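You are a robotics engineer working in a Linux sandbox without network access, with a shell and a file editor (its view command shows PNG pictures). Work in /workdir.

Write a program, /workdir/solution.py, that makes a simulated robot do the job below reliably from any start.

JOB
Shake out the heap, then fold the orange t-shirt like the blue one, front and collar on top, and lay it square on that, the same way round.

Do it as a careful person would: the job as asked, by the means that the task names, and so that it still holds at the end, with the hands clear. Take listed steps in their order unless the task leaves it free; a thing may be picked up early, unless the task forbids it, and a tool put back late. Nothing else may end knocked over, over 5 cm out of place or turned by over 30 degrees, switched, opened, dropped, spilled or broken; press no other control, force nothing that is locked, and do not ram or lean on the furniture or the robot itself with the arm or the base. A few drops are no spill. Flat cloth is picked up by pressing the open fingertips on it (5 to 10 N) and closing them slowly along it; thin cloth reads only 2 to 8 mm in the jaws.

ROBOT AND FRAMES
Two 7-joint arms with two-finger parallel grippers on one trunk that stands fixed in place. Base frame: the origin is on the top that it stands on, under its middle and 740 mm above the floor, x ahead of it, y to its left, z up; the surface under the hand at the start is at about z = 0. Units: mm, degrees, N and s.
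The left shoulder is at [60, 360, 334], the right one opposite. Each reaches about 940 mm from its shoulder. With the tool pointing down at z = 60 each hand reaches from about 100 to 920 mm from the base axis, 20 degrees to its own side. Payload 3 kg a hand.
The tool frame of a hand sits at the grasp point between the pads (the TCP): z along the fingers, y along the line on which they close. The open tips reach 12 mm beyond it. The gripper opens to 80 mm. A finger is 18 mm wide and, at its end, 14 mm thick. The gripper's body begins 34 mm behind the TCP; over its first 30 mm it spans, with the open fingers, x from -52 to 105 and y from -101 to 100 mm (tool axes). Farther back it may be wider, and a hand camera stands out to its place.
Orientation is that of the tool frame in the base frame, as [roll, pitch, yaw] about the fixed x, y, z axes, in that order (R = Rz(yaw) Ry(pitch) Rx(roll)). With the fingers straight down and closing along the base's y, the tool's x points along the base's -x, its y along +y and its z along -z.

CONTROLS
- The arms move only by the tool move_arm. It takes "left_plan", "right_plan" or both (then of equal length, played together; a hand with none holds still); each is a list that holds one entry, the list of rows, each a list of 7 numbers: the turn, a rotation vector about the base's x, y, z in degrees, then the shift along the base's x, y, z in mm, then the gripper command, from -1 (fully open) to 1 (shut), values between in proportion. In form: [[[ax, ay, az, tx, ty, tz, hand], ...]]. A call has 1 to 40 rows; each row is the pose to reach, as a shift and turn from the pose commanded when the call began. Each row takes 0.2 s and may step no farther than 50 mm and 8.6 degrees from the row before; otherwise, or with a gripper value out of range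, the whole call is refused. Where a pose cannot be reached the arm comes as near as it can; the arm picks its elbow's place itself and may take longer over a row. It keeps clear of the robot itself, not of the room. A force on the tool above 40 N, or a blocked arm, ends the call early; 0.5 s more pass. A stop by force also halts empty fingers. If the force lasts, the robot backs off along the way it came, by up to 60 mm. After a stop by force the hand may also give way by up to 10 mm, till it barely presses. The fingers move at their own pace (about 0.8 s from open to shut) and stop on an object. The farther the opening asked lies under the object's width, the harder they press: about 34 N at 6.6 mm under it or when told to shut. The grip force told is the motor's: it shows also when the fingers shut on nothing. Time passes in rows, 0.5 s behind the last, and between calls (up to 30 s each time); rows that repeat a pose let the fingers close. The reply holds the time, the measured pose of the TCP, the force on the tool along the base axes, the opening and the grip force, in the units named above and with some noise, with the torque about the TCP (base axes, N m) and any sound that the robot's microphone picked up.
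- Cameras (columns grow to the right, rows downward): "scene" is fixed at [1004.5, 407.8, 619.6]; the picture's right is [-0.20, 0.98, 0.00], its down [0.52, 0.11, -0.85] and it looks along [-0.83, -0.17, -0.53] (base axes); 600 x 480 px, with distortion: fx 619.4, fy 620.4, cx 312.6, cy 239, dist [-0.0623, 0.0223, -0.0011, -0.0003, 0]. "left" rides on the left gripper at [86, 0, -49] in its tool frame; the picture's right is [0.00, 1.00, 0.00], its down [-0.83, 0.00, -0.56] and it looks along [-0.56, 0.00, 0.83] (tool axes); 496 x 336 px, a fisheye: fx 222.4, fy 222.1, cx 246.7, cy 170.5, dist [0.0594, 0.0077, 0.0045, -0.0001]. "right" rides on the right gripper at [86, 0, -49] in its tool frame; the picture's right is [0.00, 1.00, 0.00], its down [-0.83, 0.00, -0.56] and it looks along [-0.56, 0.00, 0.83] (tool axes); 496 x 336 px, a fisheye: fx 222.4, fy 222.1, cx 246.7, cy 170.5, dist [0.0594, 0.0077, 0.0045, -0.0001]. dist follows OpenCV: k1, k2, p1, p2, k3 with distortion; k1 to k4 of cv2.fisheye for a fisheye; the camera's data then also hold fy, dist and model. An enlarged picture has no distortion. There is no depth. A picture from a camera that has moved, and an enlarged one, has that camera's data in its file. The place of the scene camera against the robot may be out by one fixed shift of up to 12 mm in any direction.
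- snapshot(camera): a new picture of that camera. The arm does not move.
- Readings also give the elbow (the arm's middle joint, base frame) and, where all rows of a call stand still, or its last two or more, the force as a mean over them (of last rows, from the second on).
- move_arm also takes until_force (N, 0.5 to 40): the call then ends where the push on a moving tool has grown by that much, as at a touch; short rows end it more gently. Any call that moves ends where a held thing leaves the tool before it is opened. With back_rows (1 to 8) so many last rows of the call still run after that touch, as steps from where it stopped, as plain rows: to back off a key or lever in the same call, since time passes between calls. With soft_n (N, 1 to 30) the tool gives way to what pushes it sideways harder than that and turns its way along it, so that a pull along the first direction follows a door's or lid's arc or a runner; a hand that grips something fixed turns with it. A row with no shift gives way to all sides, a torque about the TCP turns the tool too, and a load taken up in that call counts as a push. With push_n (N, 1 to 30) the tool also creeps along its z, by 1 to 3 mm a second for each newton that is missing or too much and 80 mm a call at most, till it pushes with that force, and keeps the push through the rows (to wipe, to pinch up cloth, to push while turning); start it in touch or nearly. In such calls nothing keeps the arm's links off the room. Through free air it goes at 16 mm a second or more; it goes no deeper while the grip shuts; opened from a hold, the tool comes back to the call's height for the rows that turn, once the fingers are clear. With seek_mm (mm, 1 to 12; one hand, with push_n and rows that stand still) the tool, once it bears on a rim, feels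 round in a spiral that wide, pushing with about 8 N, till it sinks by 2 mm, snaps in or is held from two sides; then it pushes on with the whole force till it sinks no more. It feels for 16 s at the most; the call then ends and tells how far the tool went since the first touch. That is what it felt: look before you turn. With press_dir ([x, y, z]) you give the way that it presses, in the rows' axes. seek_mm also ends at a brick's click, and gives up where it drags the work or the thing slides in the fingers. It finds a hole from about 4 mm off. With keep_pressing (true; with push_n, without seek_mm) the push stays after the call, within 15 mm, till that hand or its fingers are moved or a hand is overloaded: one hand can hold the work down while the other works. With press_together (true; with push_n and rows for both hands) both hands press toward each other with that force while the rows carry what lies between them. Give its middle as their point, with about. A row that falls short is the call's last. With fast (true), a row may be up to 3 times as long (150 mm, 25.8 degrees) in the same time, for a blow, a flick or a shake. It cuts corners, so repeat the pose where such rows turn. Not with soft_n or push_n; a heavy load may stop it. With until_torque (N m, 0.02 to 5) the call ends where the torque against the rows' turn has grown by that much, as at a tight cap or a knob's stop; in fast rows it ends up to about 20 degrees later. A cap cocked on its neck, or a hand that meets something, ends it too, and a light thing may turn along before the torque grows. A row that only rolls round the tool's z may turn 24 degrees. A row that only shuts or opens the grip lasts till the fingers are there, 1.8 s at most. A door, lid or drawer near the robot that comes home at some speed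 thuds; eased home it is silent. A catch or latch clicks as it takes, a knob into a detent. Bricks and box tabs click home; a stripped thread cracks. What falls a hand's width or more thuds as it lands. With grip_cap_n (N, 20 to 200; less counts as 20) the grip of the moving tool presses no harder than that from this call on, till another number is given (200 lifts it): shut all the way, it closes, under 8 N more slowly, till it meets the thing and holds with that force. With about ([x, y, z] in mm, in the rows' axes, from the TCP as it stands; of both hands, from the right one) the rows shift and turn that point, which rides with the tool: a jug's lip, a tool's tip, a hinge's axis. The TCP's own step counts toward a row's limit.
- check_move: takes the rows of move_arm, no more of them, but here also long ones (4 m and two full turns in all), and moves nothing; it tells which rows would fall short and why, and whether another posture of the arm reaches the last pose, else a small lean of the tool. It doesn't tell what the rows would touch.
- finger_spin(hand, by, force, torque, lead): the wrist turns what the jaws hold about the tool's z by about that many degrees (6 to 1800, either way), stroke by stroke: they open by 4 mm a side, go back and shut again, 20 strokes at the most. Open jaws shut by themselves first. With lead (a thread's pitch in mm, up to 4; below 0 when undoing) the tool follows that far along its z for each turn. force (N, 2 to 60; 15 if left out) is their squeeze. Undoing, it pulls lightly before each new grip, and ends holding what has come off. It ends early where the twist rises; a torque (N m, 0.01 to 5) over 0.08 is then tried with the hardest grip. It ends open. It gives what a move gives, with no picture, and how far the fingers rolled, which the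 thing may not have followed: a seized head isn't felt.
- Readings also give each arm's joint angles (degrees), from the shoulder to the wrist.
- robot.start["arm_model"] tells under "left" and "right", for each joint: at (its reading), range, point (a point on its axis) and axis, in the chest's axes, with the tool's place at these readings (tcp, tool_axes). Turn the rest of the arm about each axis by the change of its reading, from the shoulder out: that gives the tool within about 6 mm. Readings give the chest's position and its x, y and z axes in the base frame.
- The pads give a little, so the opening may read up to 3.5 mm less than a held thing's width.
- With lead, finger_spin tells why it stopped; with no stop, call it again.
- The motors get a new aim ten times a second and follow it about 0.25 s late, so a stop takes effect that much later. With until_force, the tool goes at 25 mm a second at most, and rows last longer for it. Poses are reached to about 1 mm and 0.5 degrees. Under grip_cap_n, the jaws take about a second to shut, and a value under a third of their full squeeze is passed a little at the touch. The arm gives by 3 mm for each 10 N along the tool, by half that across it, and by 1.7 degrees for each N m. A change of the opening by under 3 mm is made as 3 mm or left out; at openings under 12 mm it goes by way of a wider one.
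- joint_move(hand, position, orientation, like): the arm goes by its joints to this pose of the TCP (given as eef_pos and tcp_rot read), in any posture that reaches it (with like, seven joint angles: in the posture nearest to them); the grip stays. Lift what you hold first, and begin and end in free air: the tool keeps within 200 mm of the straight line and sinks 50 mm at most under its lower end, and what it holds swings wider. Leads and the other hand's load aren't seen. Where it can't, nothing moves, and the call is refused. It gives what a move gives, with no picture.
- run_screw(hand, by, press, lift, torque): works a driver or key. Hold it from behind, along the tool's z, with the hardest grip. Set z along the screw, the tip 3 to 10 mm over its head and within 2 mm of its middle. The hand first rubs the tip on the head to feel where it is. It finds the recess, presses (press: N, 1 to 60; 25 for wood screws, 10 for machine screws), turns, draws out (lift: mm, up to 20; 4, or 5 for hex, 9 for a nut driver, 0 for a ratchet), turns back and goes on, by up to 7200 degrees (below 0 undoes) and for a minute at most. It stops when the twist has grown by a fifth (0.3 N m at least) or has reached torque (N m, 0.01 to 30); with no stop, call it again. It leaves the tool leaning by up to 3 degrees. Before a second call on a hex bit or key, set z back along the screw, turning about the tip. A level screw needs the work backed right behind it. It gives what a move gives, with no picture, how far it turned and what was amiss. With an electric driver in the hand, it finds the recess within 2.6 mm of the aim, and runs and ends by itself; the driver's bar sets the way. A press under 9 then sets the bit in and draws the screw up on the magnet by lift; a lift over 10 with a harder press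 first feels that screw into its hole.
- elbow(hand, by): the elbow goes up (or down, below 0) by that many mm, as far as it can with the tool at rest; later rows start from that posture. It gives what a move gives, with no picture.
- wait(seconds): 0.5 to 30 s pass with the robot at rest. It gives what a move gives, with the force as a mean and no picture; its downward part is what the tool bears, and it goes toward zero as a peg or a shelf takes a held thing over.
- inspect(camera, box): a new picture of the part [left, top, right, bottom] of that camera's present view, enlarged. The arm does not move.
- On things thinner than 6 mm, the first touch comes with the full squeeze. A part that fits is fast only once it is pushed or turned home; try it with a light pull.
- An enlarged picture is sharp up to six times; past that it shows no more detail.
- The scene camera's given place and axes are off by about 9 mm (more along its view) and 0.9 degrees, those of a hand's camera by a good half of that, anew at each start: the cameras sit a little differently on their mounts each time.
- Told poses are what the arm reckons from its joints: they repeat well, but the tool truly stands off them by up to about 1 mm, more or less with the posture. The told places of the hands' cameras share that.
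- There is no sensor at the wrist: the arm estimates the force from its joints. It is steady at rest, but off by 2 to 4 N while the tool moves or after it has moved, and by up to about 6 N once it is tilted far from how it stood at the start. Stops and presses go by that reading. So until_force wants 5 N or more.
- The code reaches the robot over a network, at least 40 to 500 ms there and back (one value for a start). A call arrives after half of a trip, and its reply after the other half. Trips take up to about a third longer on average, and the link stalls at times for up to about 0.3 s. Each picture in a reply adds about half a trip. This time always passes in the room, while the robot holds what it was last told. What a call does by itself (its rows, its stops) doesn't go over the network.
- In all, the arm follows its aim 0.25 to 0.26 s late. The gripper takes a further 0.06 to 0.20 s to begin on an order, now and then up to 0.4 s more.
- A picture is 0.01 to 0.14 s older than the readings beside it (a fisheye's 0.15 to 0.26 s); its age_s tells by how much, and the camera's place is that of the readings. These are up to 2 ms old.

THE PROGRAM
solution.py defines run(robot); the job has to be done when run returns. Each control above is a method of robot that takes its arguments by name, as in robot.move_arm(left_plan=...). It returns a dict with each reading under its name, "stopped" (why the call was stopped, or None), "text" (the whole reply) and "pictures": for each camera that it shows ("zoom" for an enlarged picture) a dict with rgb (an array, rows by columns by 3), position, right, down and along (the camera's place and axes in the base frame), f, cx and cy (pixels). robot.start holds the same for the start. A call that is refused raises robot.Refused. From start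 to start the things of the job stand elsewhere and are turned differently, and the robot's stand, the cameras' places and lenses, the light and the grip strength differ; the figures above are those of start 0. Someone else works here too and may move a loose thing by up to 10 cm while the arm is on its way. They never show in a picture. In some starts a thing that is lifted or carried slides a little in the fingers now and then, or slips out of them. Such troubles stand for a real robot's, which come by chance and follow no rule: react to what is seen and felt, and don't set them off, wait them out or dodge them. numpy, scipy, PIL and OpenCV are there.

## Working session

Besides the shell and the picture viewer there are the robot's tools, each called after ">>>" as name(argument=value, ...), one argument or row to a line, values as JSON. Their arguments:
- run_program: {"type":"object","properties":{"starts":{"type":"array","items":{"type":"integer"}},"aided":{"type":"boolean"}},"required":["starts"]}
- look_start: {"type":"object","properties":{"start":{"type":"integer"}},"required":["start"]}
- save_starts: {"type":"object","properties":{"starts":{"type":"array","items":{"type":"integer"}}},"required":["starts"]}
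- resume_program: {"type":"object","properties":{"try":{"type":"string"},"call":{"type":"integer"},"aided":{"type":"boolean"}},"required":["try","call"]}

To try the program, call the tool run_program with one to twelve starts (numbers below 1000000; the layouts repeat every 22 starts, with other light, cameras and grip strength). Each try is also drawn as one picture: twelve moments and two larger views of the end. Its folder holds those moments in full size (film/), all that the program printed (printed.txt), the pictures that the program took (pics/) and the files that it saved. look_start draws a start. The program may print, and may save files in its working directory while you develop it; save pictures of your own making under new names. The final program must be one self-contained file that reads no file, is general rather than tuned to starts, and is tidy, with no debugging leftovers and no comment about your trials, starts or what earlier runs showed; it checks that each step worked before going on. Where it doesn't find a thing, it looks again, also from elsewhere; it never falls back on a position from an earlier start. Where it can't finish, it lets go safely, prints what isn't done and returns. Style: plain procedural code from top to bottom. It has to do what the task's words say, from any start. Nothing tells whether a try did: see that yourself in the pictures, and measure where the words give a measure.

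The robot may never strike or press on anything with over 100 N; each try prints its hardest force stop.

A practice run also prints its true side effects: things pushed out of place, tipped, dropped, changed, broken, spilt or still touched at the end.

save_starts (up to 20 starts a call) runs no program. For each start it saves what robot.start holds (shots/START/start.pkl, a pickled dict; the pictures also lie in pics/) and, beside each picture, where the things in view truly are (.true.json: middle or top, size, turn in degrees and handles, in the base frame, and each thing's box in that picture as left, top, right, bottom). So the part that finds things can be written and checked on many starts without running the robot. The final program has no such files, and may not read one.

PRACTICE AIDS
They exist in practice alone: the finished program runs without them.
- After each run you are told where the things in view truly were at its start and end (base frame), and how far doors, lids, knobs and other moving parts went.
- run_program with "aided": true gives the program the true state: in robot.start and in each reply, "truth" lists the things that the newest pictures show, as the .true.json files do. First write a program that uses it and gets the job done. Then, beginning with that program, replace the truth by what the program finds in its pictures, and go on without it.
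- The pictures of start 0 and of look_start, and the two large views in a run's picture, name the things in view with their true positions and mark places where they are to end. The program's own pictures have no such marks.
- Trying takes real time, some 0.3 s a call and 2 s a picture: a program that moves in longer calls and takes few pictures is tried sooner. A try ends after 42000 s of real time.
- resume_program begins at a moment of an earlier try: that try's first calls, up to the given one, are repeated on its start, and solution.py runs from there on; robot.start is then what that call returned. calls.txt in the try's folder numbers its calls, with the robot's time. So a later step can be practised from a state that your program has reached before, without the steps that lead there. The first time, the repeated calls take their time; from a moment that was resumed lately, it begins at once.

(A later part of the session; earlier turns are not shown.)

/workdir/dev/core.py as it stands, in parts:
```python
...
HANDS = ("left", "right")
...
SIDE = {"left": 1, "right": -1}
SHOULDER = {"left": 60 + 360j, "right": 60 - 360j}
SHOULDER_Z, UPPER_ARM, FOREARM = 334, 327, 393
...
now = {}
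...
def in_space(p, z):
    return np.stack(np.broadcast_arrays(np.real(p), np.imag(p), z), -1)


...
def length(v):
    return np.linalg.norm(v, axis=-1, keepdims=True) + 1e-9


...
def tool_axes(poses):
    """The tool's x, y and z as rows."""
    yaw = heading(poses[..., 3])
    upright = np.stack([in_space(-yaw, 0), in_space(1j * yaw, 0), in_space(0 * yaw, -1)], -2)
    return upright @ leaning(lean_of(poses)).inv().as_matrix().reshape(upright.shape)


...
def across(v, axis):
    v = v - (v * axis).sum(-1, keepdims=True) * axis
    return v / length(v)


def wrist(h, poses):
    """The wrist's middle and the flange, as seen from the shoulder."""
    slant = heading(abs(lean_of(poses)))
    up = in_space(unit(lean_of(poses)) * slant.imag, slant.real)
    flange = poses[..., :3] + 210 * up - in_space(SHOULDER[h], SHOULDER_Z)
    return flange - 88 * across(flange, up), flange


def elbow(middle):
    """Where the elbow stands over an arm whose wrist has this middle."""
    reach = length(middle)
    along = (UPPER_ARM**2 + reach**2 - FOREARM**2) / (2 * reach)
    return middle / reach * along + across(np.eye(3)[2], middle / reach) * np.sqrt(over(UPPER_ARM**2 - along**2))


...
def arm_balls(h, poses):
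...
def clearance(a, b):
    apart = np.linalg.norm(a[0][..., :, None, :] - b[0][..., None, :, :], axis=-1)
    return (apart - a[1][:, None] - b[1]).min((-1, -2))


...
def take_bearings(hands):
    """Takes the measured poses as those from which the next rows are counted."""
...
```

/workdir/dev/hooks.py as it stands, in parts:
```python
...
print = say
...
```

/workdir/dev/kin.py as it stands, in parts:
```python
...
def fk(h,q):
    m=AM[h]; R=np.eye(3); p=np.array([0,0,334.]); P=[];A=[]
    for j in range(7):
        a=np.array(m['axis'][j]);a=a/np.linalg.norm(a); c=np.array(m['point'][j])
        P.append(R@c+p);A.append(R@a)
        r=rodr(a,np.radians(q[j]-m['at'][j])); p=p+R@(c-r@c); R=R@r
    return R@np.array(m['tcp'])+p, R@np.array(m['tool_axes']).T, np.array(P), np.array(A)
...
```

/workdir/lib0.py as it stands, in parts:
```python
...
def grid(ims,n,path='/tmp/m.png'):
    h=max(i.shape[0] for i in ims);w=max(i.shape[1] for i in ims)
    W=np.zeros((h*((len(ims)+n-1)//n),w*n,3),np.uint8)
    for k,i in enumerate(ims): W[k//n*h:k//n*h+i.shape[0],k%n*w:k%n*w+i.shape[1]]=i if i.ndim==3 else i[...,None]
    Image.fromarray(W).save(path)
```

```bash
cd /workdir; cut -c1-220 runs/071_start1299/log.txt
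```

```text
survey t=20 c=15 (385.11944444444447-396.5061111111111j) ('(188,-562)@148', 40, [371.0, 257.0, 406.0, 699.0], [[-0.5, -1.3, 4.4, 0.4, 0.1, -0.2], [-0.4, 3.1, -9.1, -0.3, 0.3, -0.3]])
case 0 (10, 10) aside None
      left [358.2, 152.1, 152.0] q [44.5, -12.3, -10.0, 167.6, 14.0, 16.8, -67.7] elbow [77.7, 362.1, 660.1] F [0.8, 0.7, -0.1] T [-0.25, 0.08, -0.16]
      right [363.6, -147.5, 151.6] q [42.5, -11.0, -7.3, 166.2, 17.5, 17.1, -72.1] elbow [82.1, -354.0, 659.9] F [0.2, 1.5, -0.7] T [-0.11, 0.25, -0.22]
   level 0 None
      left [360.0, 71.1, 151.1] q [49.0, -4.0, -4.3, 158.7, 16.1, 16.6, -59.4] elbow [104.0, 319.0, 654.9] F [0.3, 2.3, -0.7] T [-0.29, 0.21, -0.12]
      right [361.4, -66.0, 151.4] q [46.3, -3.3, -1.2, 157.5, 17.0, 17.6, -61.6] elbow [105.9, -314.9, 653.9] F [0.5, -0.4, 0.2] T [0.16, 0.16, 0.1]
   STOPPED stopped in row 1 (left hand): the arm was blocked (arm near the other arm); the commanded pose is now the measured one
   level 3 stopped in row 1 (left hand): the arm was blocked (arm near the other arm); the commanded 
      left [360.5, 71.8, 58.3] q [26.1, 15.9, 19.6, 156.1, 22.3, -0.4, -66.8] elbow [193.0, 264.0, 617.0] F [-0.5, 0.5, -0.8] T [-0.09, -0.11, -0.16]
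      right [361.9, -66.4, 58.5] q [39.9, 15.8, 10.1, 153.0, 42.5, 2.7, -83.8] elbow [176.9, -244.0, 616.1] F [0.2, -0.2, 0.5] T [0.08, 0.15, 0.04]
case 1 (6, 6) aside None
      left [358.1, 153.2, 151.3] q [39.2, -11.9, -4.7, 166.6, 6.9, 19.4, -60.9] elbow [76.0, 355.9, 660.0] F [1.0, 0.3, -0.3] T [-0.16, 0.34, 0.01]
      right [363.9, -147.3, 150.8] q [40.1, -10.4, -5.5, 164.9, 7.1, 20.0, -62.8] elbow [83.0, -350.8, 660.1] F [-0.2, -0.4, 0.2] T [0.06, 0.21, -0.02]
   level 0 None
      left [359.7, 70.9, 151.0] q [42.6, -3.7, 1.5, 157.2, 6.3, 20.4, -50.6] elbow [103.9, 316.0, 654.9] F [0.7, 0.4, -0.1] T [-0.15, 0.27, 0.02]
      right [361.4, -66.7, 151.4] q [43.6, -3.2, 0.8, 156.6, 6.3, 20.2, -52.2] elbow [106.0, -313.9, 654.0] F [-0.5, -0.9, -0.6] T [0.18, -0.09, -0.02]
   level 3 None
      left [360.4, 70.8, 25.8] q [38.9, 21.7, 6.4, 153.4, 12.3, -1.2, -56.5] elbow [204.1, 232.1, 597.0] F [0.6, 0.5, 0.3] T [-0.04, 0.14, 0.05]
      right [361.5, -66.3, 26.5] q [39.5, 21.8, 6.3, 152.8, 13.1, -1.1, -58.7] elbow [203.9, -230.1, 596.9] F [0.1, 0.6, 0.1] T [-0.16, 0.12, -0.18]
case 2 (2, 2) aside None
      left [358.1, 152.8, 150.8] q [37.9, -11.4, -3.5, 165.2, -2.4, 22.6, -52.4] elbow [78.1, 353.0, 659.9] F [0.7, -0.4, 0.2] T [-0.01, 0.07, -0.2]
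      right [363.2, -147.8, 151.0] q [36.2, -10.2, -1.3, 163.9, -0.8, 22.6, -55.2] elbow [82.0, -346.8, 659.9] F [-0.2, 0.8, -0.1] T [-0.06, -0.18, -0.05]
   level 0 None
      left [360.5, 70.7, 150.1] q [41.6, -3.0, 2.4, 155.4, -1.9, 24.1, -43.4] elbow [107.0, 313.9, 653.9] F [-0.2, 0.0, -1.2] T [-0.13, 0.15, 0.04]
      right [362.3, -65.8, 150.5] q [39.8, -2.3, 4.5, 154.6, -0.9, 24.2, -46.1] elbow [109.0, -311.0, 653.0] F [0.0, -0.7, -0.3] T [0.16, 0.1, -0.13]
   level 3 None
      left [360.3, 71.6, 25.4] q [43.3, 21.2, -0.8, 152.3, -8.0, 2.9, -38.4] elbow [200.0, 230.1, 599.0] F [1.1, 0.3, 0.9] T [-0.02, 0.27, -0.1]
      right [363.0, -66.4, 25.5] q [42.2, 21.6, 0.3, 151.4, -8.8, 3.4, -40.1] elbow [202.9, -230.0, 598.0] F [0.6, 0.7, -0.5] T [-0.01, 0.09, -0.2]
case 3 (13, 13) aside None
      left [358.8, 152.6, 152.2] q [50.1, -12.8, -15.8, 168.2, 20.0, 14.9, -73.3] elbow [82.1, 369.1, 659.9] F [-0.4, -0.3, -1.0] T [-0.12, -0.03, -0.05]
      right [364.3, -147.4, 151.8] q [49.0, -11.3, -13.8, 166.5, 23.5, 15.8, -78.1] elbow [85.8, -360.2, 659.9] F [0.7, -0.1, -1.5] T [-0.01, 0.0, -0.06]
   level 0 None
      left [360.0, 71.4, 152.0] q [56.9, -4.3, -11.5, 159.2, 25.7, 14.9, -68.2] elbow [105.0, 321.0, 654.9] F [0.6, 0.9, -0.2] T [-0.25, 0.25, -0.07]
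      right [361.6, -66.0, 152.4] q [53.7, -3.5, -7.9, 158.2, 25.8, 15.4, -69.4] elbow [106.2, -317.1, 653.9] F [-0.2, 0.8, -1.2] T [-0.1, 0.09, 0.05]
   wrist off right [362.0, -66.0, 97.0, 91.0, -3.0, -13.0, 46.0] [54.2, 7.8, -3.8, 154.7, 50.2, 8.7, -89.6]
   STOPPED stopped in row 1 (left hand): the arm was blocked (arm near the other arm); the commanded pose is now the measured one
   level 2 stopped in row 1 (left hand): the arm was blocked (arm near the other arm); the commanded 
      left [359.9, 71.2, 96.8] q [6.3, 9.0, 39.4, 158.2, 27.1, 3.7, -71.3] elbow [166.1, 296.1, 635.7] F [0.1, 0.5, -1.1] T [-0.24, 0.13, -0.16]
      right [361.0, -66.2, 97.8] q [54.2, 7.8, -3.8, 154.7, 50.2, 8.7, -89.6] elbow [137.1, -262.1, 636.2] F [-0.1, 1.2, -1.0] T [-0.16, 0.18, -0.05]
case 4 (10, 10) aside None
      left [325.2, 133.8, 151.6] q [47.6, -14.8, -7.2, 170.6, 14.0, 15.6, -61.8] elbow [66.2, 367.9, 660.2] F [0.7, 0.0, 1.0] T [-0.25, 0.21, -0.15]
      right [329.8, -153.8, 151.1] q [44.3, -16.0, -7.6, 170.8, 15.7, 19.1, -68.5] elbow [61.0, -374.0, 659.9] F [0.4, 0.2, 0.0] T [-0.01, 0.17, 0.07]
   level 0 None
      left [325.4, 53.1, 151.5] q [51.2, -5.6, -1.1, 160.9, 14.4, 15.6, -52.3] elbow [93.0, 320.9, 657.1] F [0.4, 0.6, -1.5] T [-0.31, 0.09, 0.01]
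      right [328.4, -75.3, 152.4] q [48.4, -7.9, -0.7, 163.1, 15.9, 16.3, -58.6] elbow [85.8, -331.8, 657.9] F [-0.2, 0.8, -0.9] T [-0.06, -0.03, -0.16]
   level 3 None
      left [325.0, 53.6, 27.1] q [33.0, 22.0, 15.6, 157.0, 10.0, -7.8, -51.8] elbow [209.0, 236.9, 597.0] F [0.7, -1.1, -1.1] T [-0.11, 0.1, -0.08]
      right [328.1, -75.2, 27.8] q [32.4, 22.6, 23.7, 151.9, 66.4, -5.9, -104.3] elbow [203.0, -230.0, 596.8] F [0.5, 1.3, 0.9] T [-0.07, 0.14, -0.06]
   wrist off left [324.0, 134.0, 127.0, -89.0, -3.0, 10.0, 46.0] [-8.0, -13.2, 58.8, 166.6, 56.0, 18.2, -91.1]
case 5 (12, 12) aside None
      left [465.5, 9.2, 151.8] q [21.5, 13.5, 17.6, 133.1, 15.1, 30.4, -96.2] elbow [190.9, 282.0, 623.0] F [-1.0, -0.4, 0.5] T [-0.19, -0.01, 0.0]
      right [307.1, -245.2, 152.2] q [26.6, -21.7, -7.1, 170.4, 10.9, 43.7, -46.3] elbow [28.0, -386.9, 658.0] F [0.3, 0.8, -1.3] T [0.12, 0.13, 0.09]
   level 0 None
      left [422.6, -59.7, 152.2] q [28.2, 15.8, 19.5, 130.6, 11.7, 28.9, -85.1] elbow [189.0, 260.1, 617.0] F [0.1, 0.3, -0.5] T [-0.07, 0.14, -0.07]
      right [350.4, -175.6, 152.4] q [32.2, -15.3, 0.9, 169.8, 14.0, 19.8, -38.1] elbow [56.0, -361.1, 660.9] F [-0.4, -1.2, -0.8] T [0.02, -0.03, -0.14]
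   wrist off right [350.0, -176.0, 59.0, 58.0, -9.0, -9.0, 46.0] [43.1, 13.4, 3.5, 153.7, 110.9, -1.6, -122.8]
   level 3 None
      left [423.5, -59.5, 27.7] q [11.9, 38.7, 30.9, 126.8, -25.7, 16.0, -61.0] elbow [299.2, 265.9, 536.0] F [0.0, 1.2, -0.9] T [-0.35, 0.02, -0.09]
      right [350.6, -176.3, 26.4] q [52.0, 20.8, -7.2, 148.5, 126.6, 2.6, -139.0] elbow [184.1, -218.1, 600.1] F [0.1, 0.3, 0.4] T [-0.07, 0.05, -0.15]
   pile (184,-566)@148 []
   push [ 121. -668.   20. -122.  -18.  -29.   80.] None
      right [121.7, -668.7, 19.7] q [-87.8, 20.4, 2.1, 149.0, 27.8, 42.8, 9.9] elbow [70.0, -547.2, 602.1] F [0.1, 0.7, -0.7] T [-0.13, 0.0, 0.04]
   push [ 135. -644.   20. -122.  -18.  -29.   80.] None
      right [135.4, -644.5, 20.6] q [-86.8, 18.3, 3.8, 153.1, 31.1, 40.4, 9.6] elbow [75.0, -537.0, 607.9] F [-2.0, -0.6, 3.9] T [-0.07, 0.07, 0.22]
   push [ 151. -614.   20. -124.  -19.  -28.   80.] None
      right [150.2, -615.3, 22.3] q [-85.7, 16.0, 6.2, 157.9, 36.7, 37.6, 9.3] elbow [81.1, -525.1, 615.0] F [-2.0, -4.3, 8.5] T [0.25, 0.36, 0.13]
   push [ 168. -584.   20. -126.  -20.  -28.   80.] stopped in row 3 (right hand): the force on the tool passed its limit at 40 N (the reading
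      right [160.5, -598.9, 22.4] q [-85.1, 15.0, 8.2, 160.4, 41.4, 35.9, 8.6] elbow [85.3, -519.2, 618.0] F [-0.1, 0.9, -0.3] T [-0.11, 0.24, -0.02]
   pile (222,-511)@145 []
ERR stopped in row 3 (right hand): the force on the tool passed its limit at 40 N (the readings are from after the stop); the commanded pose is now the measured one
   push [ 154. -610.   24. -125.  -19.  -43.   53.] None
      right [154.9, -610.0, 24.7] q [-84.4, 21.6, 2.7, 149.7, 27.6, 53.7, 17.6] elbow [82.8, -552.0, 596.9] F [-0.5, 0.4, -1.9] T [-0.05, 0.12, -0.09]
   push [ 170. -586.   24. -125.  -19.  -43.   53.] None
      right [169.6, -586.1, 25.5] q [-83.1, 20.0, 4.6, 153.5, 30.9, 51.4, 17.3] elbow [89.0, -542.9, 602.9] F [-0.1, -1.2, -1.3] T [0.02, 0.18, 0.0]
   push [ 189. -557.   24. -126.  -20.  -43.   53.] None
      right [188.5, -557.5, 25.5] q [-81.5, 18.5, 7.5, 157.5, 36.5, 48.6, 16.7] elbow [97.0, -534.1, 608.0] F [-1.6, -1.4, 3.8] T [-0.19, -0.05, 0.11]
   push [ 208. -528.   24. -127.  -20.  -42.   53.] None
      right [207.6, -529.3, 26.5] q [-79.7, 17.1, 11.1, 161.2, 43.6, 45.8, 15.6] elbow [106.1, -525.1, 612.0] F [-1.9, -3.4, 6.1] T [-0.11, -0.16, 0.0]
   push [ 228. -500.   24. -128.  -21.  -42.   53.] stopped in row 3 (right hand): the force on the tool passed its limit at 40 N (the reading
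      right [214.6, -520.5, 26.7] q [-78.9, 16.9, 12.3, 161.9, 45.2, 45.3, 15.7] elbow [110.0, -522.1, 613.0] F [0.8, 0.6, -2.2] T [-0.17, 0.16, -0.01]
   pile (267,-427)@149 []
ERR stopped in row 3 (right hand): the force on the tool passed its limit at 40 N (the readings are from after the stop); the commanded pose is now the measured one
Not done with the orange t-shirt: it was not found
Not done: the pile is not back in its place.
end t=116 c=89 real=162
```

```bash
cd /workdir; cat > /tmp/a.py <<'E'
import sys; sys.path.insert(0,'/workdir')
from lib0 import *
d='/workdir/runs/071_start1299/'
grid([np.array(Image.open(d+f+'.png').convert('RGB')) for f in ('c0','c3','c1','p1','p2','c4')],3)
E
python /tmp/a.py
```

```text
(no output)
```

View /tmp/m.png

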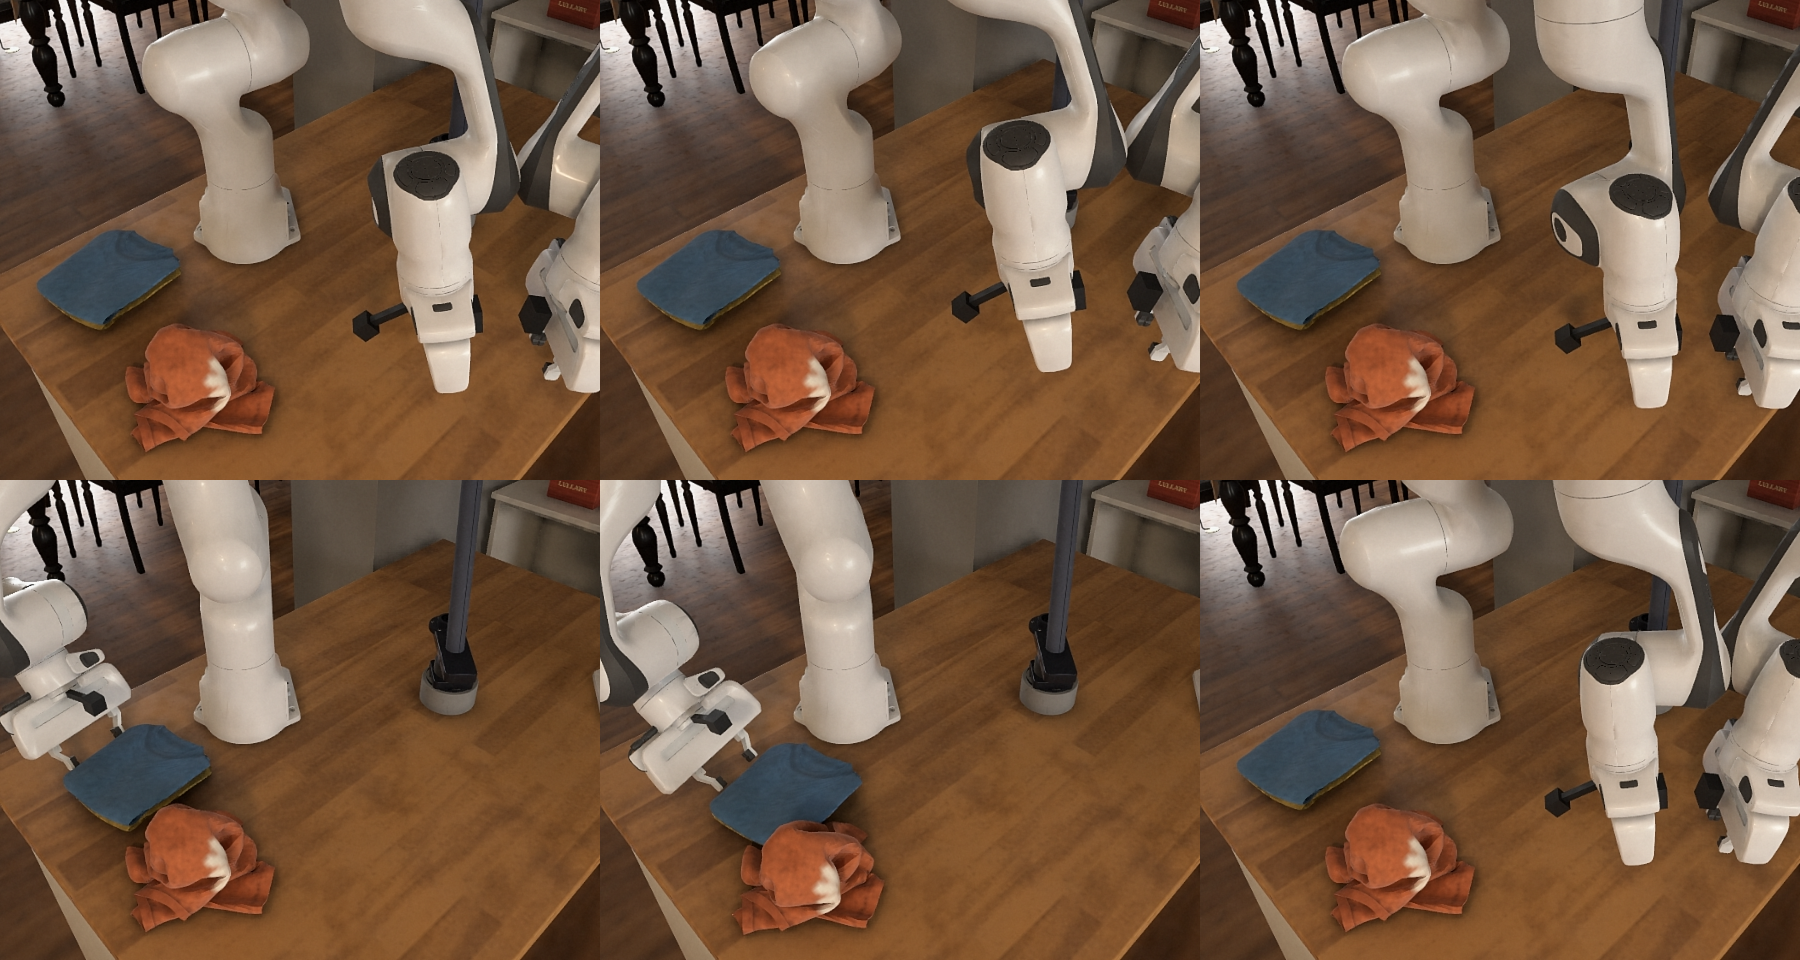

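```bash
cd /workdir
cat dev/ed.py; cat dev/kin.py; cat dev/t7.py; python dev/t7.py | cut -c1-170
```

```text
def sub(f,a,b):
    f='/workdir/dev/parts/'+f if not f.startswith('/') else f
    import glob; f=glob.glob(f+'*')[0]
    s=open(f).read(); assert s.count(a)==1,(f,a,s.count(a)); open(f,'w').write(s.replace(a,b))
def between(f,a,b,new):
    import glob; f=glob.glob('/workdir/dev/parts/'+f+'*')[0]
    s=open(f).read(); assert s.count(a)==1,(a,s.count(a)); i=s.index(a); j=s.index(b,i+1) if b else len(s); open(f,'w').write(s[:i]+new+s[j:])
import numpy as np, pickle
from scipy.spatial.transform import Rotation as Rot
AM=pickle.load(open('/workdir/shots/0/start.pkl','rb'))['arm_model']
def rodr(a,t):
    K=np.array([[0,-a[2],a[1]],[a[2],0,-a[0]],[-a[1],a[0],0]]); return np.eye(3)+np.sin(t)*K+(1-np.cos(t))*K@K
def fk(h,q):
    m=AM[h]; R=np.eye(3); p=np.array([0,0,334.]); P=[];A=[]
    for j in range(7):
        a=np.array(m['axis'][j]);a=a/np.linalg.norm(a); c=np.array(m['point'][j])
        P.append(R@c+p);A.append(R@a)
        r=rodr(a,np.radians(q[j]-m['at'][j])); p=p+R@(c-r@c); R=R@r
    return R@np.array(m['tcp'])+p, R@np.array(m['tool_axes']).T, np.array(P), np.array(A)
def ik(h,x,R,q,it=30):
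    q=np.array(q,float); rg=np.array(AM[h]['range']); mid=rg.mean(1); half=(rg[:,1]-rg[:,0])/2
    for k in range(it):
        t,M,P,A=fk(h,q)
        e=np.r_[(x-t)/300,Rot.from_matrix(R@M.T).as_rotvec()]
        J=np.vstack([np.cross(A,t-P).T/300,A.T])
        s=(q-mid)/half
        w=np.where(np.abs(s)>.995,.02,1)
        Jw=J*w; Ji=Jw.T@np.linalg.inv(Jw@Jw.T+1e-4*np.eye(6))
        g=-.15*s**5*3; g[6]=0; g[2]-=.05*s[2]
        g=g*(k<it-4)
        d=w*(Ji@e)+(np.eye(7)-np.linalg.pinv(J,1e-2)@J)@g
        d=d/max(1,np.abs(d).max()/.3)
        q=np.clip(q+np.degrees(d),rg[:,0],rg[:,1])
    t,M,P,A=fk(h,q)
    return q,np.linalg.norm(x-t),np.degrees(Rot.from_matrix(R@M.T).magnitude()),np.min(np.minimum(q-rg[:,0],rg[:,1]-q))
HB=np.array([[0,y,z,r] for y in (-70,-35,0,35,70) for z,r in((-68,36),)]+[[86,0,-52,27],[50,0,-70,20],[0,0,-120,50],[0,0,-165,52],[0,0,-207,58],[0,0,-245,52],[0,0,-15,12],[0,30,-15,20],[0,-30,-15,20]],float)
def spheres(h,q):
    t,M,P,A=fk(h,q)
    s=[np.c_[t+HB[:,:3]@M.T,HB[:,3]]]
    for a,b,r in((P[3],P[4],66),(P[1],P[2],68)):
        s.append(np.c_[a+(b-a)*np.linspace(0,1,7)[:,None],np.full(7,r)])
    s.append([[*P[0][:2],z,78] for z in (60,150,240)])
    return np.vstack(s)
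def gap(a,b): return (np.linalg.norm(a[:,None,:3]-b[None,:,:3],axis=2)-a[:,None,3]-b[None,:,3]).min()
POLE=np.array([[0,0,z,55 if z<130 else 25] for z in range(30,900,30)],float)
# hem-lay choice per layout, with pile slides
exec(open('/workdir/dev/st.py').read())
import time
SC=pickle.load(open('/workdir/dev/scenes_all.pkl','rb'))
now.update({h:PARK[h].copy() for h in HANDS})
lift=check_hold=let_go=follow_pile=view_of=lambda *a,**k: None
now['dice']=np.random.default_rng(0); now['reply']={'stopped':None}
def go(ways,*a,**k):
    if len(ways)==1:
        for h,w in ways.items(): now[h]=np.array(w,ndmin=2)[-1]
PU=[]; travel=lambda g: PU.extend(g.items())
PI=[]; pinch=lambda g,o,i=0,*a: PI.append(''.join(f"{h[0]}{g[h][3]:.0f}/{abs(lean_of(g[h])):.0f}" for h in g)+f":{pinch_room(g,o,i):.0f}")
K=[]; bl=best_lay
def best_lay(h,f,l,c,d,*a):
    r=bl(h,f,l,c,d,*a); K.append((c[r[0]],d[r[0]])); return r
IM=[]
for L in sorted(SC):
    scene.clear(); scene.update(SC[L],lay=(None,None),hitches=0); P0=scene['pile']; PU.clear(); PI.clear()
    for n in range(8):
        t=time.time(); (fr,l,_),need=plan_hem_lay(); t=time.time()-t
        try:
            if not push_pile(need): break
        except RuntimeError as e: print(L,e); scene['pile']=need
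    out=' '.join(h[0]+f'{g[3]:.0f}/{abs(lean_of(g)):.0f}/{abs(lean_of(leaned(h,g))-lean_of(g)):.0f}' for h,g in PU); P1=scene['pile']
    on=K[-1][1]>HEM_DROP
    top=(place(fr,10),fr[1]); e=-372+12*on
    hem=[pinch_room(holding(HANDS,place(top,i+e),0,pair_angle(1j*fr[1]),138),28,fr[1]).round() for i in (30,45,60)]
    waist=[f"{pinch_room({h:g+pose(0,0,0,-6*fr[1]) for h,g in holding(HANDS,place(top,s),0,pair_angle(1j*fr[1]),138,ROLLS).items()},46,fr[1]).max():.0f}" for s in (-142,)]
    poly=place(top,mirrored(TOP+SLEEVE+[e+143j,e])); q=(poly-GRID[0,0])/CELL
    sh={'mask':cv2.fillPoly(np.zeros(GRID.shape,'u1'),[np.c_[q.imag,q.real].round().astype('i4')],1)>0}
    t2=time.time(); [fold_side(sh,top,s) for s in (1,-1)]; t2=time.time()-t2
    flip=room(lay_way(P1,190,138,ROLLS[...,None])).min(-1)[6:19:6].round(); PU.clear(); scene['lay']='folded',None
    try:
        for n in range(8): push_pile(P0)
    except RuntimeError as e_: print(L,'back',e_)
    print(L,np.round(P0[0]),round(np.angle(P0[1],deg=True)),out,'->',np.round(P1[0]),round(np.angle(P1[1],deg=True)),' '.join(h[0]+f'{g[3]:.0f}/{abs(lean_of(g)):.0f}/{abs(lean_of(leaned(h,g))-lean_of(g)):.0f}' for h,g in PU),'home',np.round(scene['pile'][0]-P0[0]),round(np.angle(scene['pile'][1]/P0[1],deg=True)),'neck',np.round(fr[0]),round(np.angle(fr[1],deg=True)),l,'cost',round(K[-1][0]),'ON'*int(on),'hem',*hem,'waist',*waist,'flip',flip,*PI,f'{t:.1f}s {t2:.1f}s')
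    im=np.full((300,330,3),255,'u1'); px=lambda p: np.stack([165-np.imag(p)/3.6-20,290-np.real(p)/3.6-40],-1).round().astype('i4')
    g=(250-np.arange(300)[:,None])*3.6+1j*(145-np.arange(330))*3.6; im[outside(scene['table'],g)<0]=(225,200,160)
    cv2.fillPoly(im,[px(place(P1,mirrored(FOLDED)))],(80,120,220)); cv2.polylines(im,[px(place(P0,mirrored(FOLDED)))],True,(0,0,220),1)
    for c,r in ((0j,55),(60+360j,95),(60-360j,95)): cv2.circle(im,tuple(map(int,px(c))),int(r/3.6),(90,90,90),-1)
    cv2.polylines(im,[px(poly)],True,(220,70,0),1); cv2.polylines(im,[px(place(top,mirrored([0,76j,-175+76j,-175])))],True,(0,0,0),1)
    IM.append(cv2.putText(im,f'L{L} {l} c{K[-1][0]:.0f}',(3,14),0,.5,(0,0,0),1))
sys.path.insert(0,'/workdir'); from lib0 import grid; grid(IM,6)
0 (534-1j) -134  -> (534-1j) -134  home 0j 0 neck (540+0j) 0 370 cost 110 ON hem 22.0 22.0 22.0 waist 49 flip [-21.   4.  23.] l-180/12r0/0:27 r180/12l0/0:27 0.4s 0.1s
1 (186-559j) 148 r-122/47/0 r-129/47/6 r-122/47/14 l-212/22/0 -> (492-277j) 148 r58/22/0 r72/22/0 r72/22/0 r-18/22/0 home (-0+0j) 14 neck (481-266j) -45 355 cost 346 ON h
2 (313-495j) 133 r-137/22/6 r57/14/2 -> (543-183j) 147 l57/22/0 r50/22/0 home (1+0j) 14 neck (507+177j) 30 355 cost 73  hem 17.0 22.0 18.0 waist 34 flip [-9. 15. 32.] l30
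3 (393+16j) -119 r61/14/2 r-38/14/0 -> (479-2j) -133 r-43/22/0 l61/22/0 home (8-4j) 0 neck (480+0j) 0 370 cost 477 ON hem 4.0 11.0 17.0 waist 49 flip [-19.   6.  25.] l0/
4 (626+109j) -140  -> (626+109j) -140  home 0j 0 neck (601+89j) 15 400 cost 78 ON hem 22.0 27.0 27.0 waist 49 flip [-2. 22. 39.] l-165/12r15/0:27 l-165/12r15/0:27 0.4s 0.
5 (513-10j) -142  -> (513-10j) -142  home 0j 0 neck (510+0j) 0 400 cost 125 ON hem 17.0 22.0 22.0 waist 49 flip [-4. 19. 37.] l0/20r0/0:25 r0/20l0/0:25 0.3s 0.1s
6 (512-5j) -124 l-124/22/0 -> (527+15j) -129 l51/22/0 home (-0+0j) 0 neck (525+15j) 0 355 cost 117 ON hem 18.0 20.0 22.0 waist 49 flip [-28.  -2.  18.] l-180/12r0/0:21 r1
7 (431+0j) -137 r43/14/0 l-140/22/0 -> (527+83j) -140 l40/22/0 home (1-1j) 0 neck (527+81j) 15 370 cost 114 ON hem 22.0 22.0 22.0 waist 49 flip [ 3. 29. 48.] l15/20r15/0:
8 (543+169j) -129 l-39/22/0 -> (523+188j) -135 r135/22/0 home (-0+0j) 0 neck (507+177j) 30 355 cost 125 ON hem 22.0 17.0 23.0 waist 34 flip [ 1. 26. 40.] l30/20r30/0:24 l
9 (420+41j) -153 l-153/22/2 -> (534+99j) -153 l27/22/0 home -0j 0 neck (497+96j) 15 370 cost 246 ON hem 7.0 10.0 14.0 waist 35 flip [-6. 19. 38.] l15/20r15/0:18 r15/20l-1
10 (581+296j) -96 l84/22/0 -> (527+155j) -126 l-126/22/0 home (-1-5j) -1 neck (561-215j) -30 400 cost 64  hem 27.0 27.0 27.0 waist 40 flip [-13.  12.  31.] r150/0l-30/0:1
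11 (602+98j) -129  -> (602+98j) -129  home 0j 0 neck (586+89j) 15 400 cost 75 ON hem 22.0 23.0 27.0 waist 49 flip [-21.   4.  23.] l-165/12r15/0:27 l-165/12r15/0:27 0.4s 
12 (415+56j) -127 l-127/22/0 -> (508+142j) -147 l33/22/0 home (1+1j) 0 neck (498+136j) 23 355 cost 148 ON hem 9.0 12.0 13.0 waist 33 flip [-5. 20. 38.] l22/20r22/0:19 l-1
14 (488-22j) -135 l-135/22/0 -> (550+35j) -140 l40/22/0 home 0j 0 neck (555+30j) 0 385 cost 101 ON hem 18.0 22.0 22.0 waist 49 flip [-4. 19. 38.] l-180/12r0/0:27 r180/12l
15 (463+74j) -138 l-138/22/0 -> (547+156j) -133 l47/22/0 home 0j 0 neck (513+151j) 23 355 cost 189 ON hem 8.0 8.0 12.0 waist 35 flip [ 0. 24. 42.] l22/20r22/0:25 l-158/12
17 (365-537j) 136 r-134/22/0 r-116/22/0 -> (521-285j) 154 r64/22/0 r60/22/0 home (5-2j) 7 neck (576+95j) 30 400 cost 106  hem 11.0 10.0 10.0 waist 49 flip [-16.   4.  18.
19 (525-6j) -131  -> (525-6j) -131  home 0j 0 neck (525+0j) 0 355 cost 117 ON hem 22.0 22.0 22.0 waist 49 flip [-27.  -1.  19.] l-180/12r0/0:21 r180/12l0/0:21 0.4s 0.1s
```

```bash
cd /workdir; cat > dev/t35.py <<'E'
import sys; sys.path.insert(0,'/workdir/dev')
from st import *
import kin
def model(h,p,its=1):
    w,flange=wrist(h,p); up=-tool_axes(p)[...,2,:]
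    for k in range(its):
        bend=elbow(w); top=bend+82*across(bend,(w-bend)/length(w-bend))
        out=across(flange-top,up); w=flange-88*out
    return w+in_space(SHOULDER[h],SHOULDER_Z), -SIDE[h]*np.cross(up,out)
txt=open('/workdir/runs/071_start1299/log.txt').read()
for m in re.finditer(r'^(.*)\n      left (\[.*?\]) q (\[.*?\]).*\n      right (\[.*?\]) q (\[.*?\])',txt,re.M):
    if 'aside' in m[1]: continue
    o=[];B=[];M={1:[],2:[],3:[]}
    for h,q in zip(HANDS,(m[3],m[5])):
        t,R,P,A=kin.fk(h,eval(q)); now['reply']={h+'_eef_pos':t,h+'_tcp_rot':Rotation.from_matrix(R).as_euler('xyz',degrees=True),h+'_opening':40}; take_bearings([h])
        w,a=model(h,now[h]); s=np.sign(a@A[5]); B.append(P[5]+60*s*A[5])
        for k in M: w,a=model(h,now[h],k); M[k].append(w+60*a)
        o.append((B[-1].round().tolist(),M[1][-1].round().tolist()))
    print(m[1][:22],round(np.linalg.norm(B[0]-B[1])),[round(np.linalg.norm(v[0]-v[1])) for v in M.values()],o)
out=[]
for f in sorted(glob.glob('/workdir/runs/06[2-9]_*/log.txt')+glob.glob('/workdir/runs/07*_start*/log.txt')):
    txt=open(f).read(); prev=''
    for line in txt.split('\n'):
        m=re.match(r'   (pinch|recover|release) t=\d+ c=\d+ l(\[.*?\]) op \S+ r(\[.*?\])',line)
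        if m:
            l,r=[np.r_[eval(x),0.] for x in (m[2],m[3])]
            if np.linalg.norm((l-r)[:3])<170:
                d=[]
                for k in (1,2,3):
                    b=[w+60*a for w,a in (model('left',l,k),model('right',r,k))]; d.append(round(np.linalg.norm(b[0]-b[1]))-156)
                out.append((d,round(clearance(arm_balls('left',l),arm_balls('right',r))),f.split('/')[-2],m[1],'BLOCK' if 'blocked' in prev else '',l[:6].astype(int).tolist(),r[:6].astype(int).tolist()))
        prev=line
for k,o in enumerate(sorted(out)):
    if k<14 or o[4]: print(k,*o)
E
python dev/t35.py
```

```text
   level 0 None 190 [198, 193, 192] [([243.0, 98.0, 350.0], [242.0, 102.0, 353.0]), ([246.0, -92.0, 352.0], [246.0, -96.0, 354.0])]
   level 3 stopped in  141 [145, 107, 96] [([245.0, 86.0, 260.0], [249.0, 74.0, 265.0]), ([258.0, -54.0, 267.0], [251.0, -71.0, 266.0])]
   level 0 None 195 [199, 197, 197] [([243.0, 99.0, 351.0], [243.0, 101.0, 354.0]), ([244.0, -96.0, 351.0], [244.0, -98.0, 353.0])]
   level 3 None 172 [169, 137, 115] [([243.0, 89.0, 226.0], [243.0, 86.0, 229.0]), ([244.0, -84.0, 227.0], [244.0, -83.0, 230.0])]
   level 0 None 191 [192, 192, 192] [([245.0, 98.0, 351.0], [245.0, 98.0, 354.0]), ([247.0, -93.0, 351.0], [247.0, -94.0, 354.0])]
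   level 3 None 213 [198, 204, 207] [([247.0, 108.0, 225.0], [246.0, 102.0, 228.0]), ([250.0, -105.0, 225.0], [248.0, -96.0, 229.0])]
   level 0 None 184 [194, 185, 183] [([246.0, 94.0, 354.0], [245.0, 99.0, 356.0]), ([248.0, -89.0, 354.0], [247.0, -95.0, 356.0])]
   level 2 stopped in  146 [156, 131, 126] [([248.0, 89.0, 300.0], [251.0, 79.0, 306.0]), ([262.0, -56.0, 308.0], [251.0, -77.0, 306.0])]
   level 0 None 200 [208, 203, 202] [([208.0, 92.0, 349.0], [208.0, 96.0, 351.0]), ([212.0, -107.0, 351.0], [212.0, -111.0, 354.0])]
   level 3 None 134 [85, 37, 31] [([208.0, 94.0, 224.0], [221.0, 38.0, 238.0]), ([246.0, -33.0, 241.0], [234.0, -46.0, 241.0])]
   level 0 None 187 [184, 180, 180] [([330.0, -13.0, 360.0], [330.0, -20.0, 365.0]), ([237.0, -175.0, 356.0], [236.0, -178.0, 358.0])]
   level 3 None 145 [156, 118, 96] [([342.0, 31.0, 226.0], [334.0, -36.0, 244.0]), ([362.0, -111.0, 250.0], [415.0, -169.0, 253.0])]
0 [-104, -119, -120] 88 068_start1257 pinch  [352, 75, 18, -94, -5, 16] [343, -49, 18, 86, -7, -16]
1 [-95, -103, -103] 71 069_start1295 pinch  [427, 121, 18, -69, -10, 10] [476, -8, 17, 111, 0, -17]
2 [-93, -106, -105] 58 069_start1282 pinch  [438, 134, 18, -58, -12, 8] [511, 17, 19, 122, 2, -14]
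3 [-88, -95, -97] 56 069_start1282 pinch  [450, 159, 18, -63, -11, 9] [512, 36, 19, 117, 0, -14]
4 [-86, -101, -107] 95 069_start1279 recover  [336, 66, 18, -93, -5, 13] [329, -69, 21, 87, -7, -16]
5 [-85, -106, -109] 71 069_start1281 pinch  [399, 68, 18, -89, -6, 13] [401, -58, 43, 91, -6, -13]
6 [-82, -124, -129] 69 070_start1301 pinch  [349, 54, 17, -89, -3, 10] [352, -73, 16, 91, -3, -10]
7 [-79, -99, -107] 95 069_start1279 pinch  [352, 67, 18, -99, -3, 17] [331, -62, 17, 81, -8, -15]
8 [-76, -91, -93] 69 069_start1295 recover  [442, 114, 18, -78, -9, 14] [458, -16, 21, 102, -2, -17]
9 [-69, -84, -86] 61 069_start1295 pinch  [459, 120, 18, -85, -7, 15] [469, -9, 20, 95, -5, -16]
10 [-67, -119, -125] 72 069_start1281 recover  [381, 69, 17, -87, -7, 10] [389, -70, 22, 93, -5, -10]
11 [-66, -93, -96] 66 070_start1304 pinch  [428, 75, 17, -90, -3, 13] [429, -63, 18, 90, -3, -13]
12 [-59, -62, -62] 14 069_start1295 release  [564, 176, 79, -21, -6, 28] [687, 128, 79, 159, -3, -4]
13 [-48, -52, -52] 15 069_start1295 release  [558, 180, 79, -24, -2, 27] [687, 122, 79, 156, -3, -5]
14 [-45, -88, -96] 70 070_start1298 pinch BLOCK [384, 71, 17, -89, -3, 10] [369, -67, 33, 91, -3, -10]
119 [21, 3, -3] 76 070_start1298 recover BLOCK [360, 72, 98, -89, -3, 10] [363, -65, 97, 91, -3, -10]
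123 [25, -12, -38] 72 069_start1286 recover BLOCK [430, -51, 83, -122, 0, 12] [358, -169, 86, 58, -10, -8]
127 [30, 18, 15] 82 068_start1268 recover BLOCK [390, 109, 136, -83, -7, 12] [409, -31, 137, 97, -4, -13]
```

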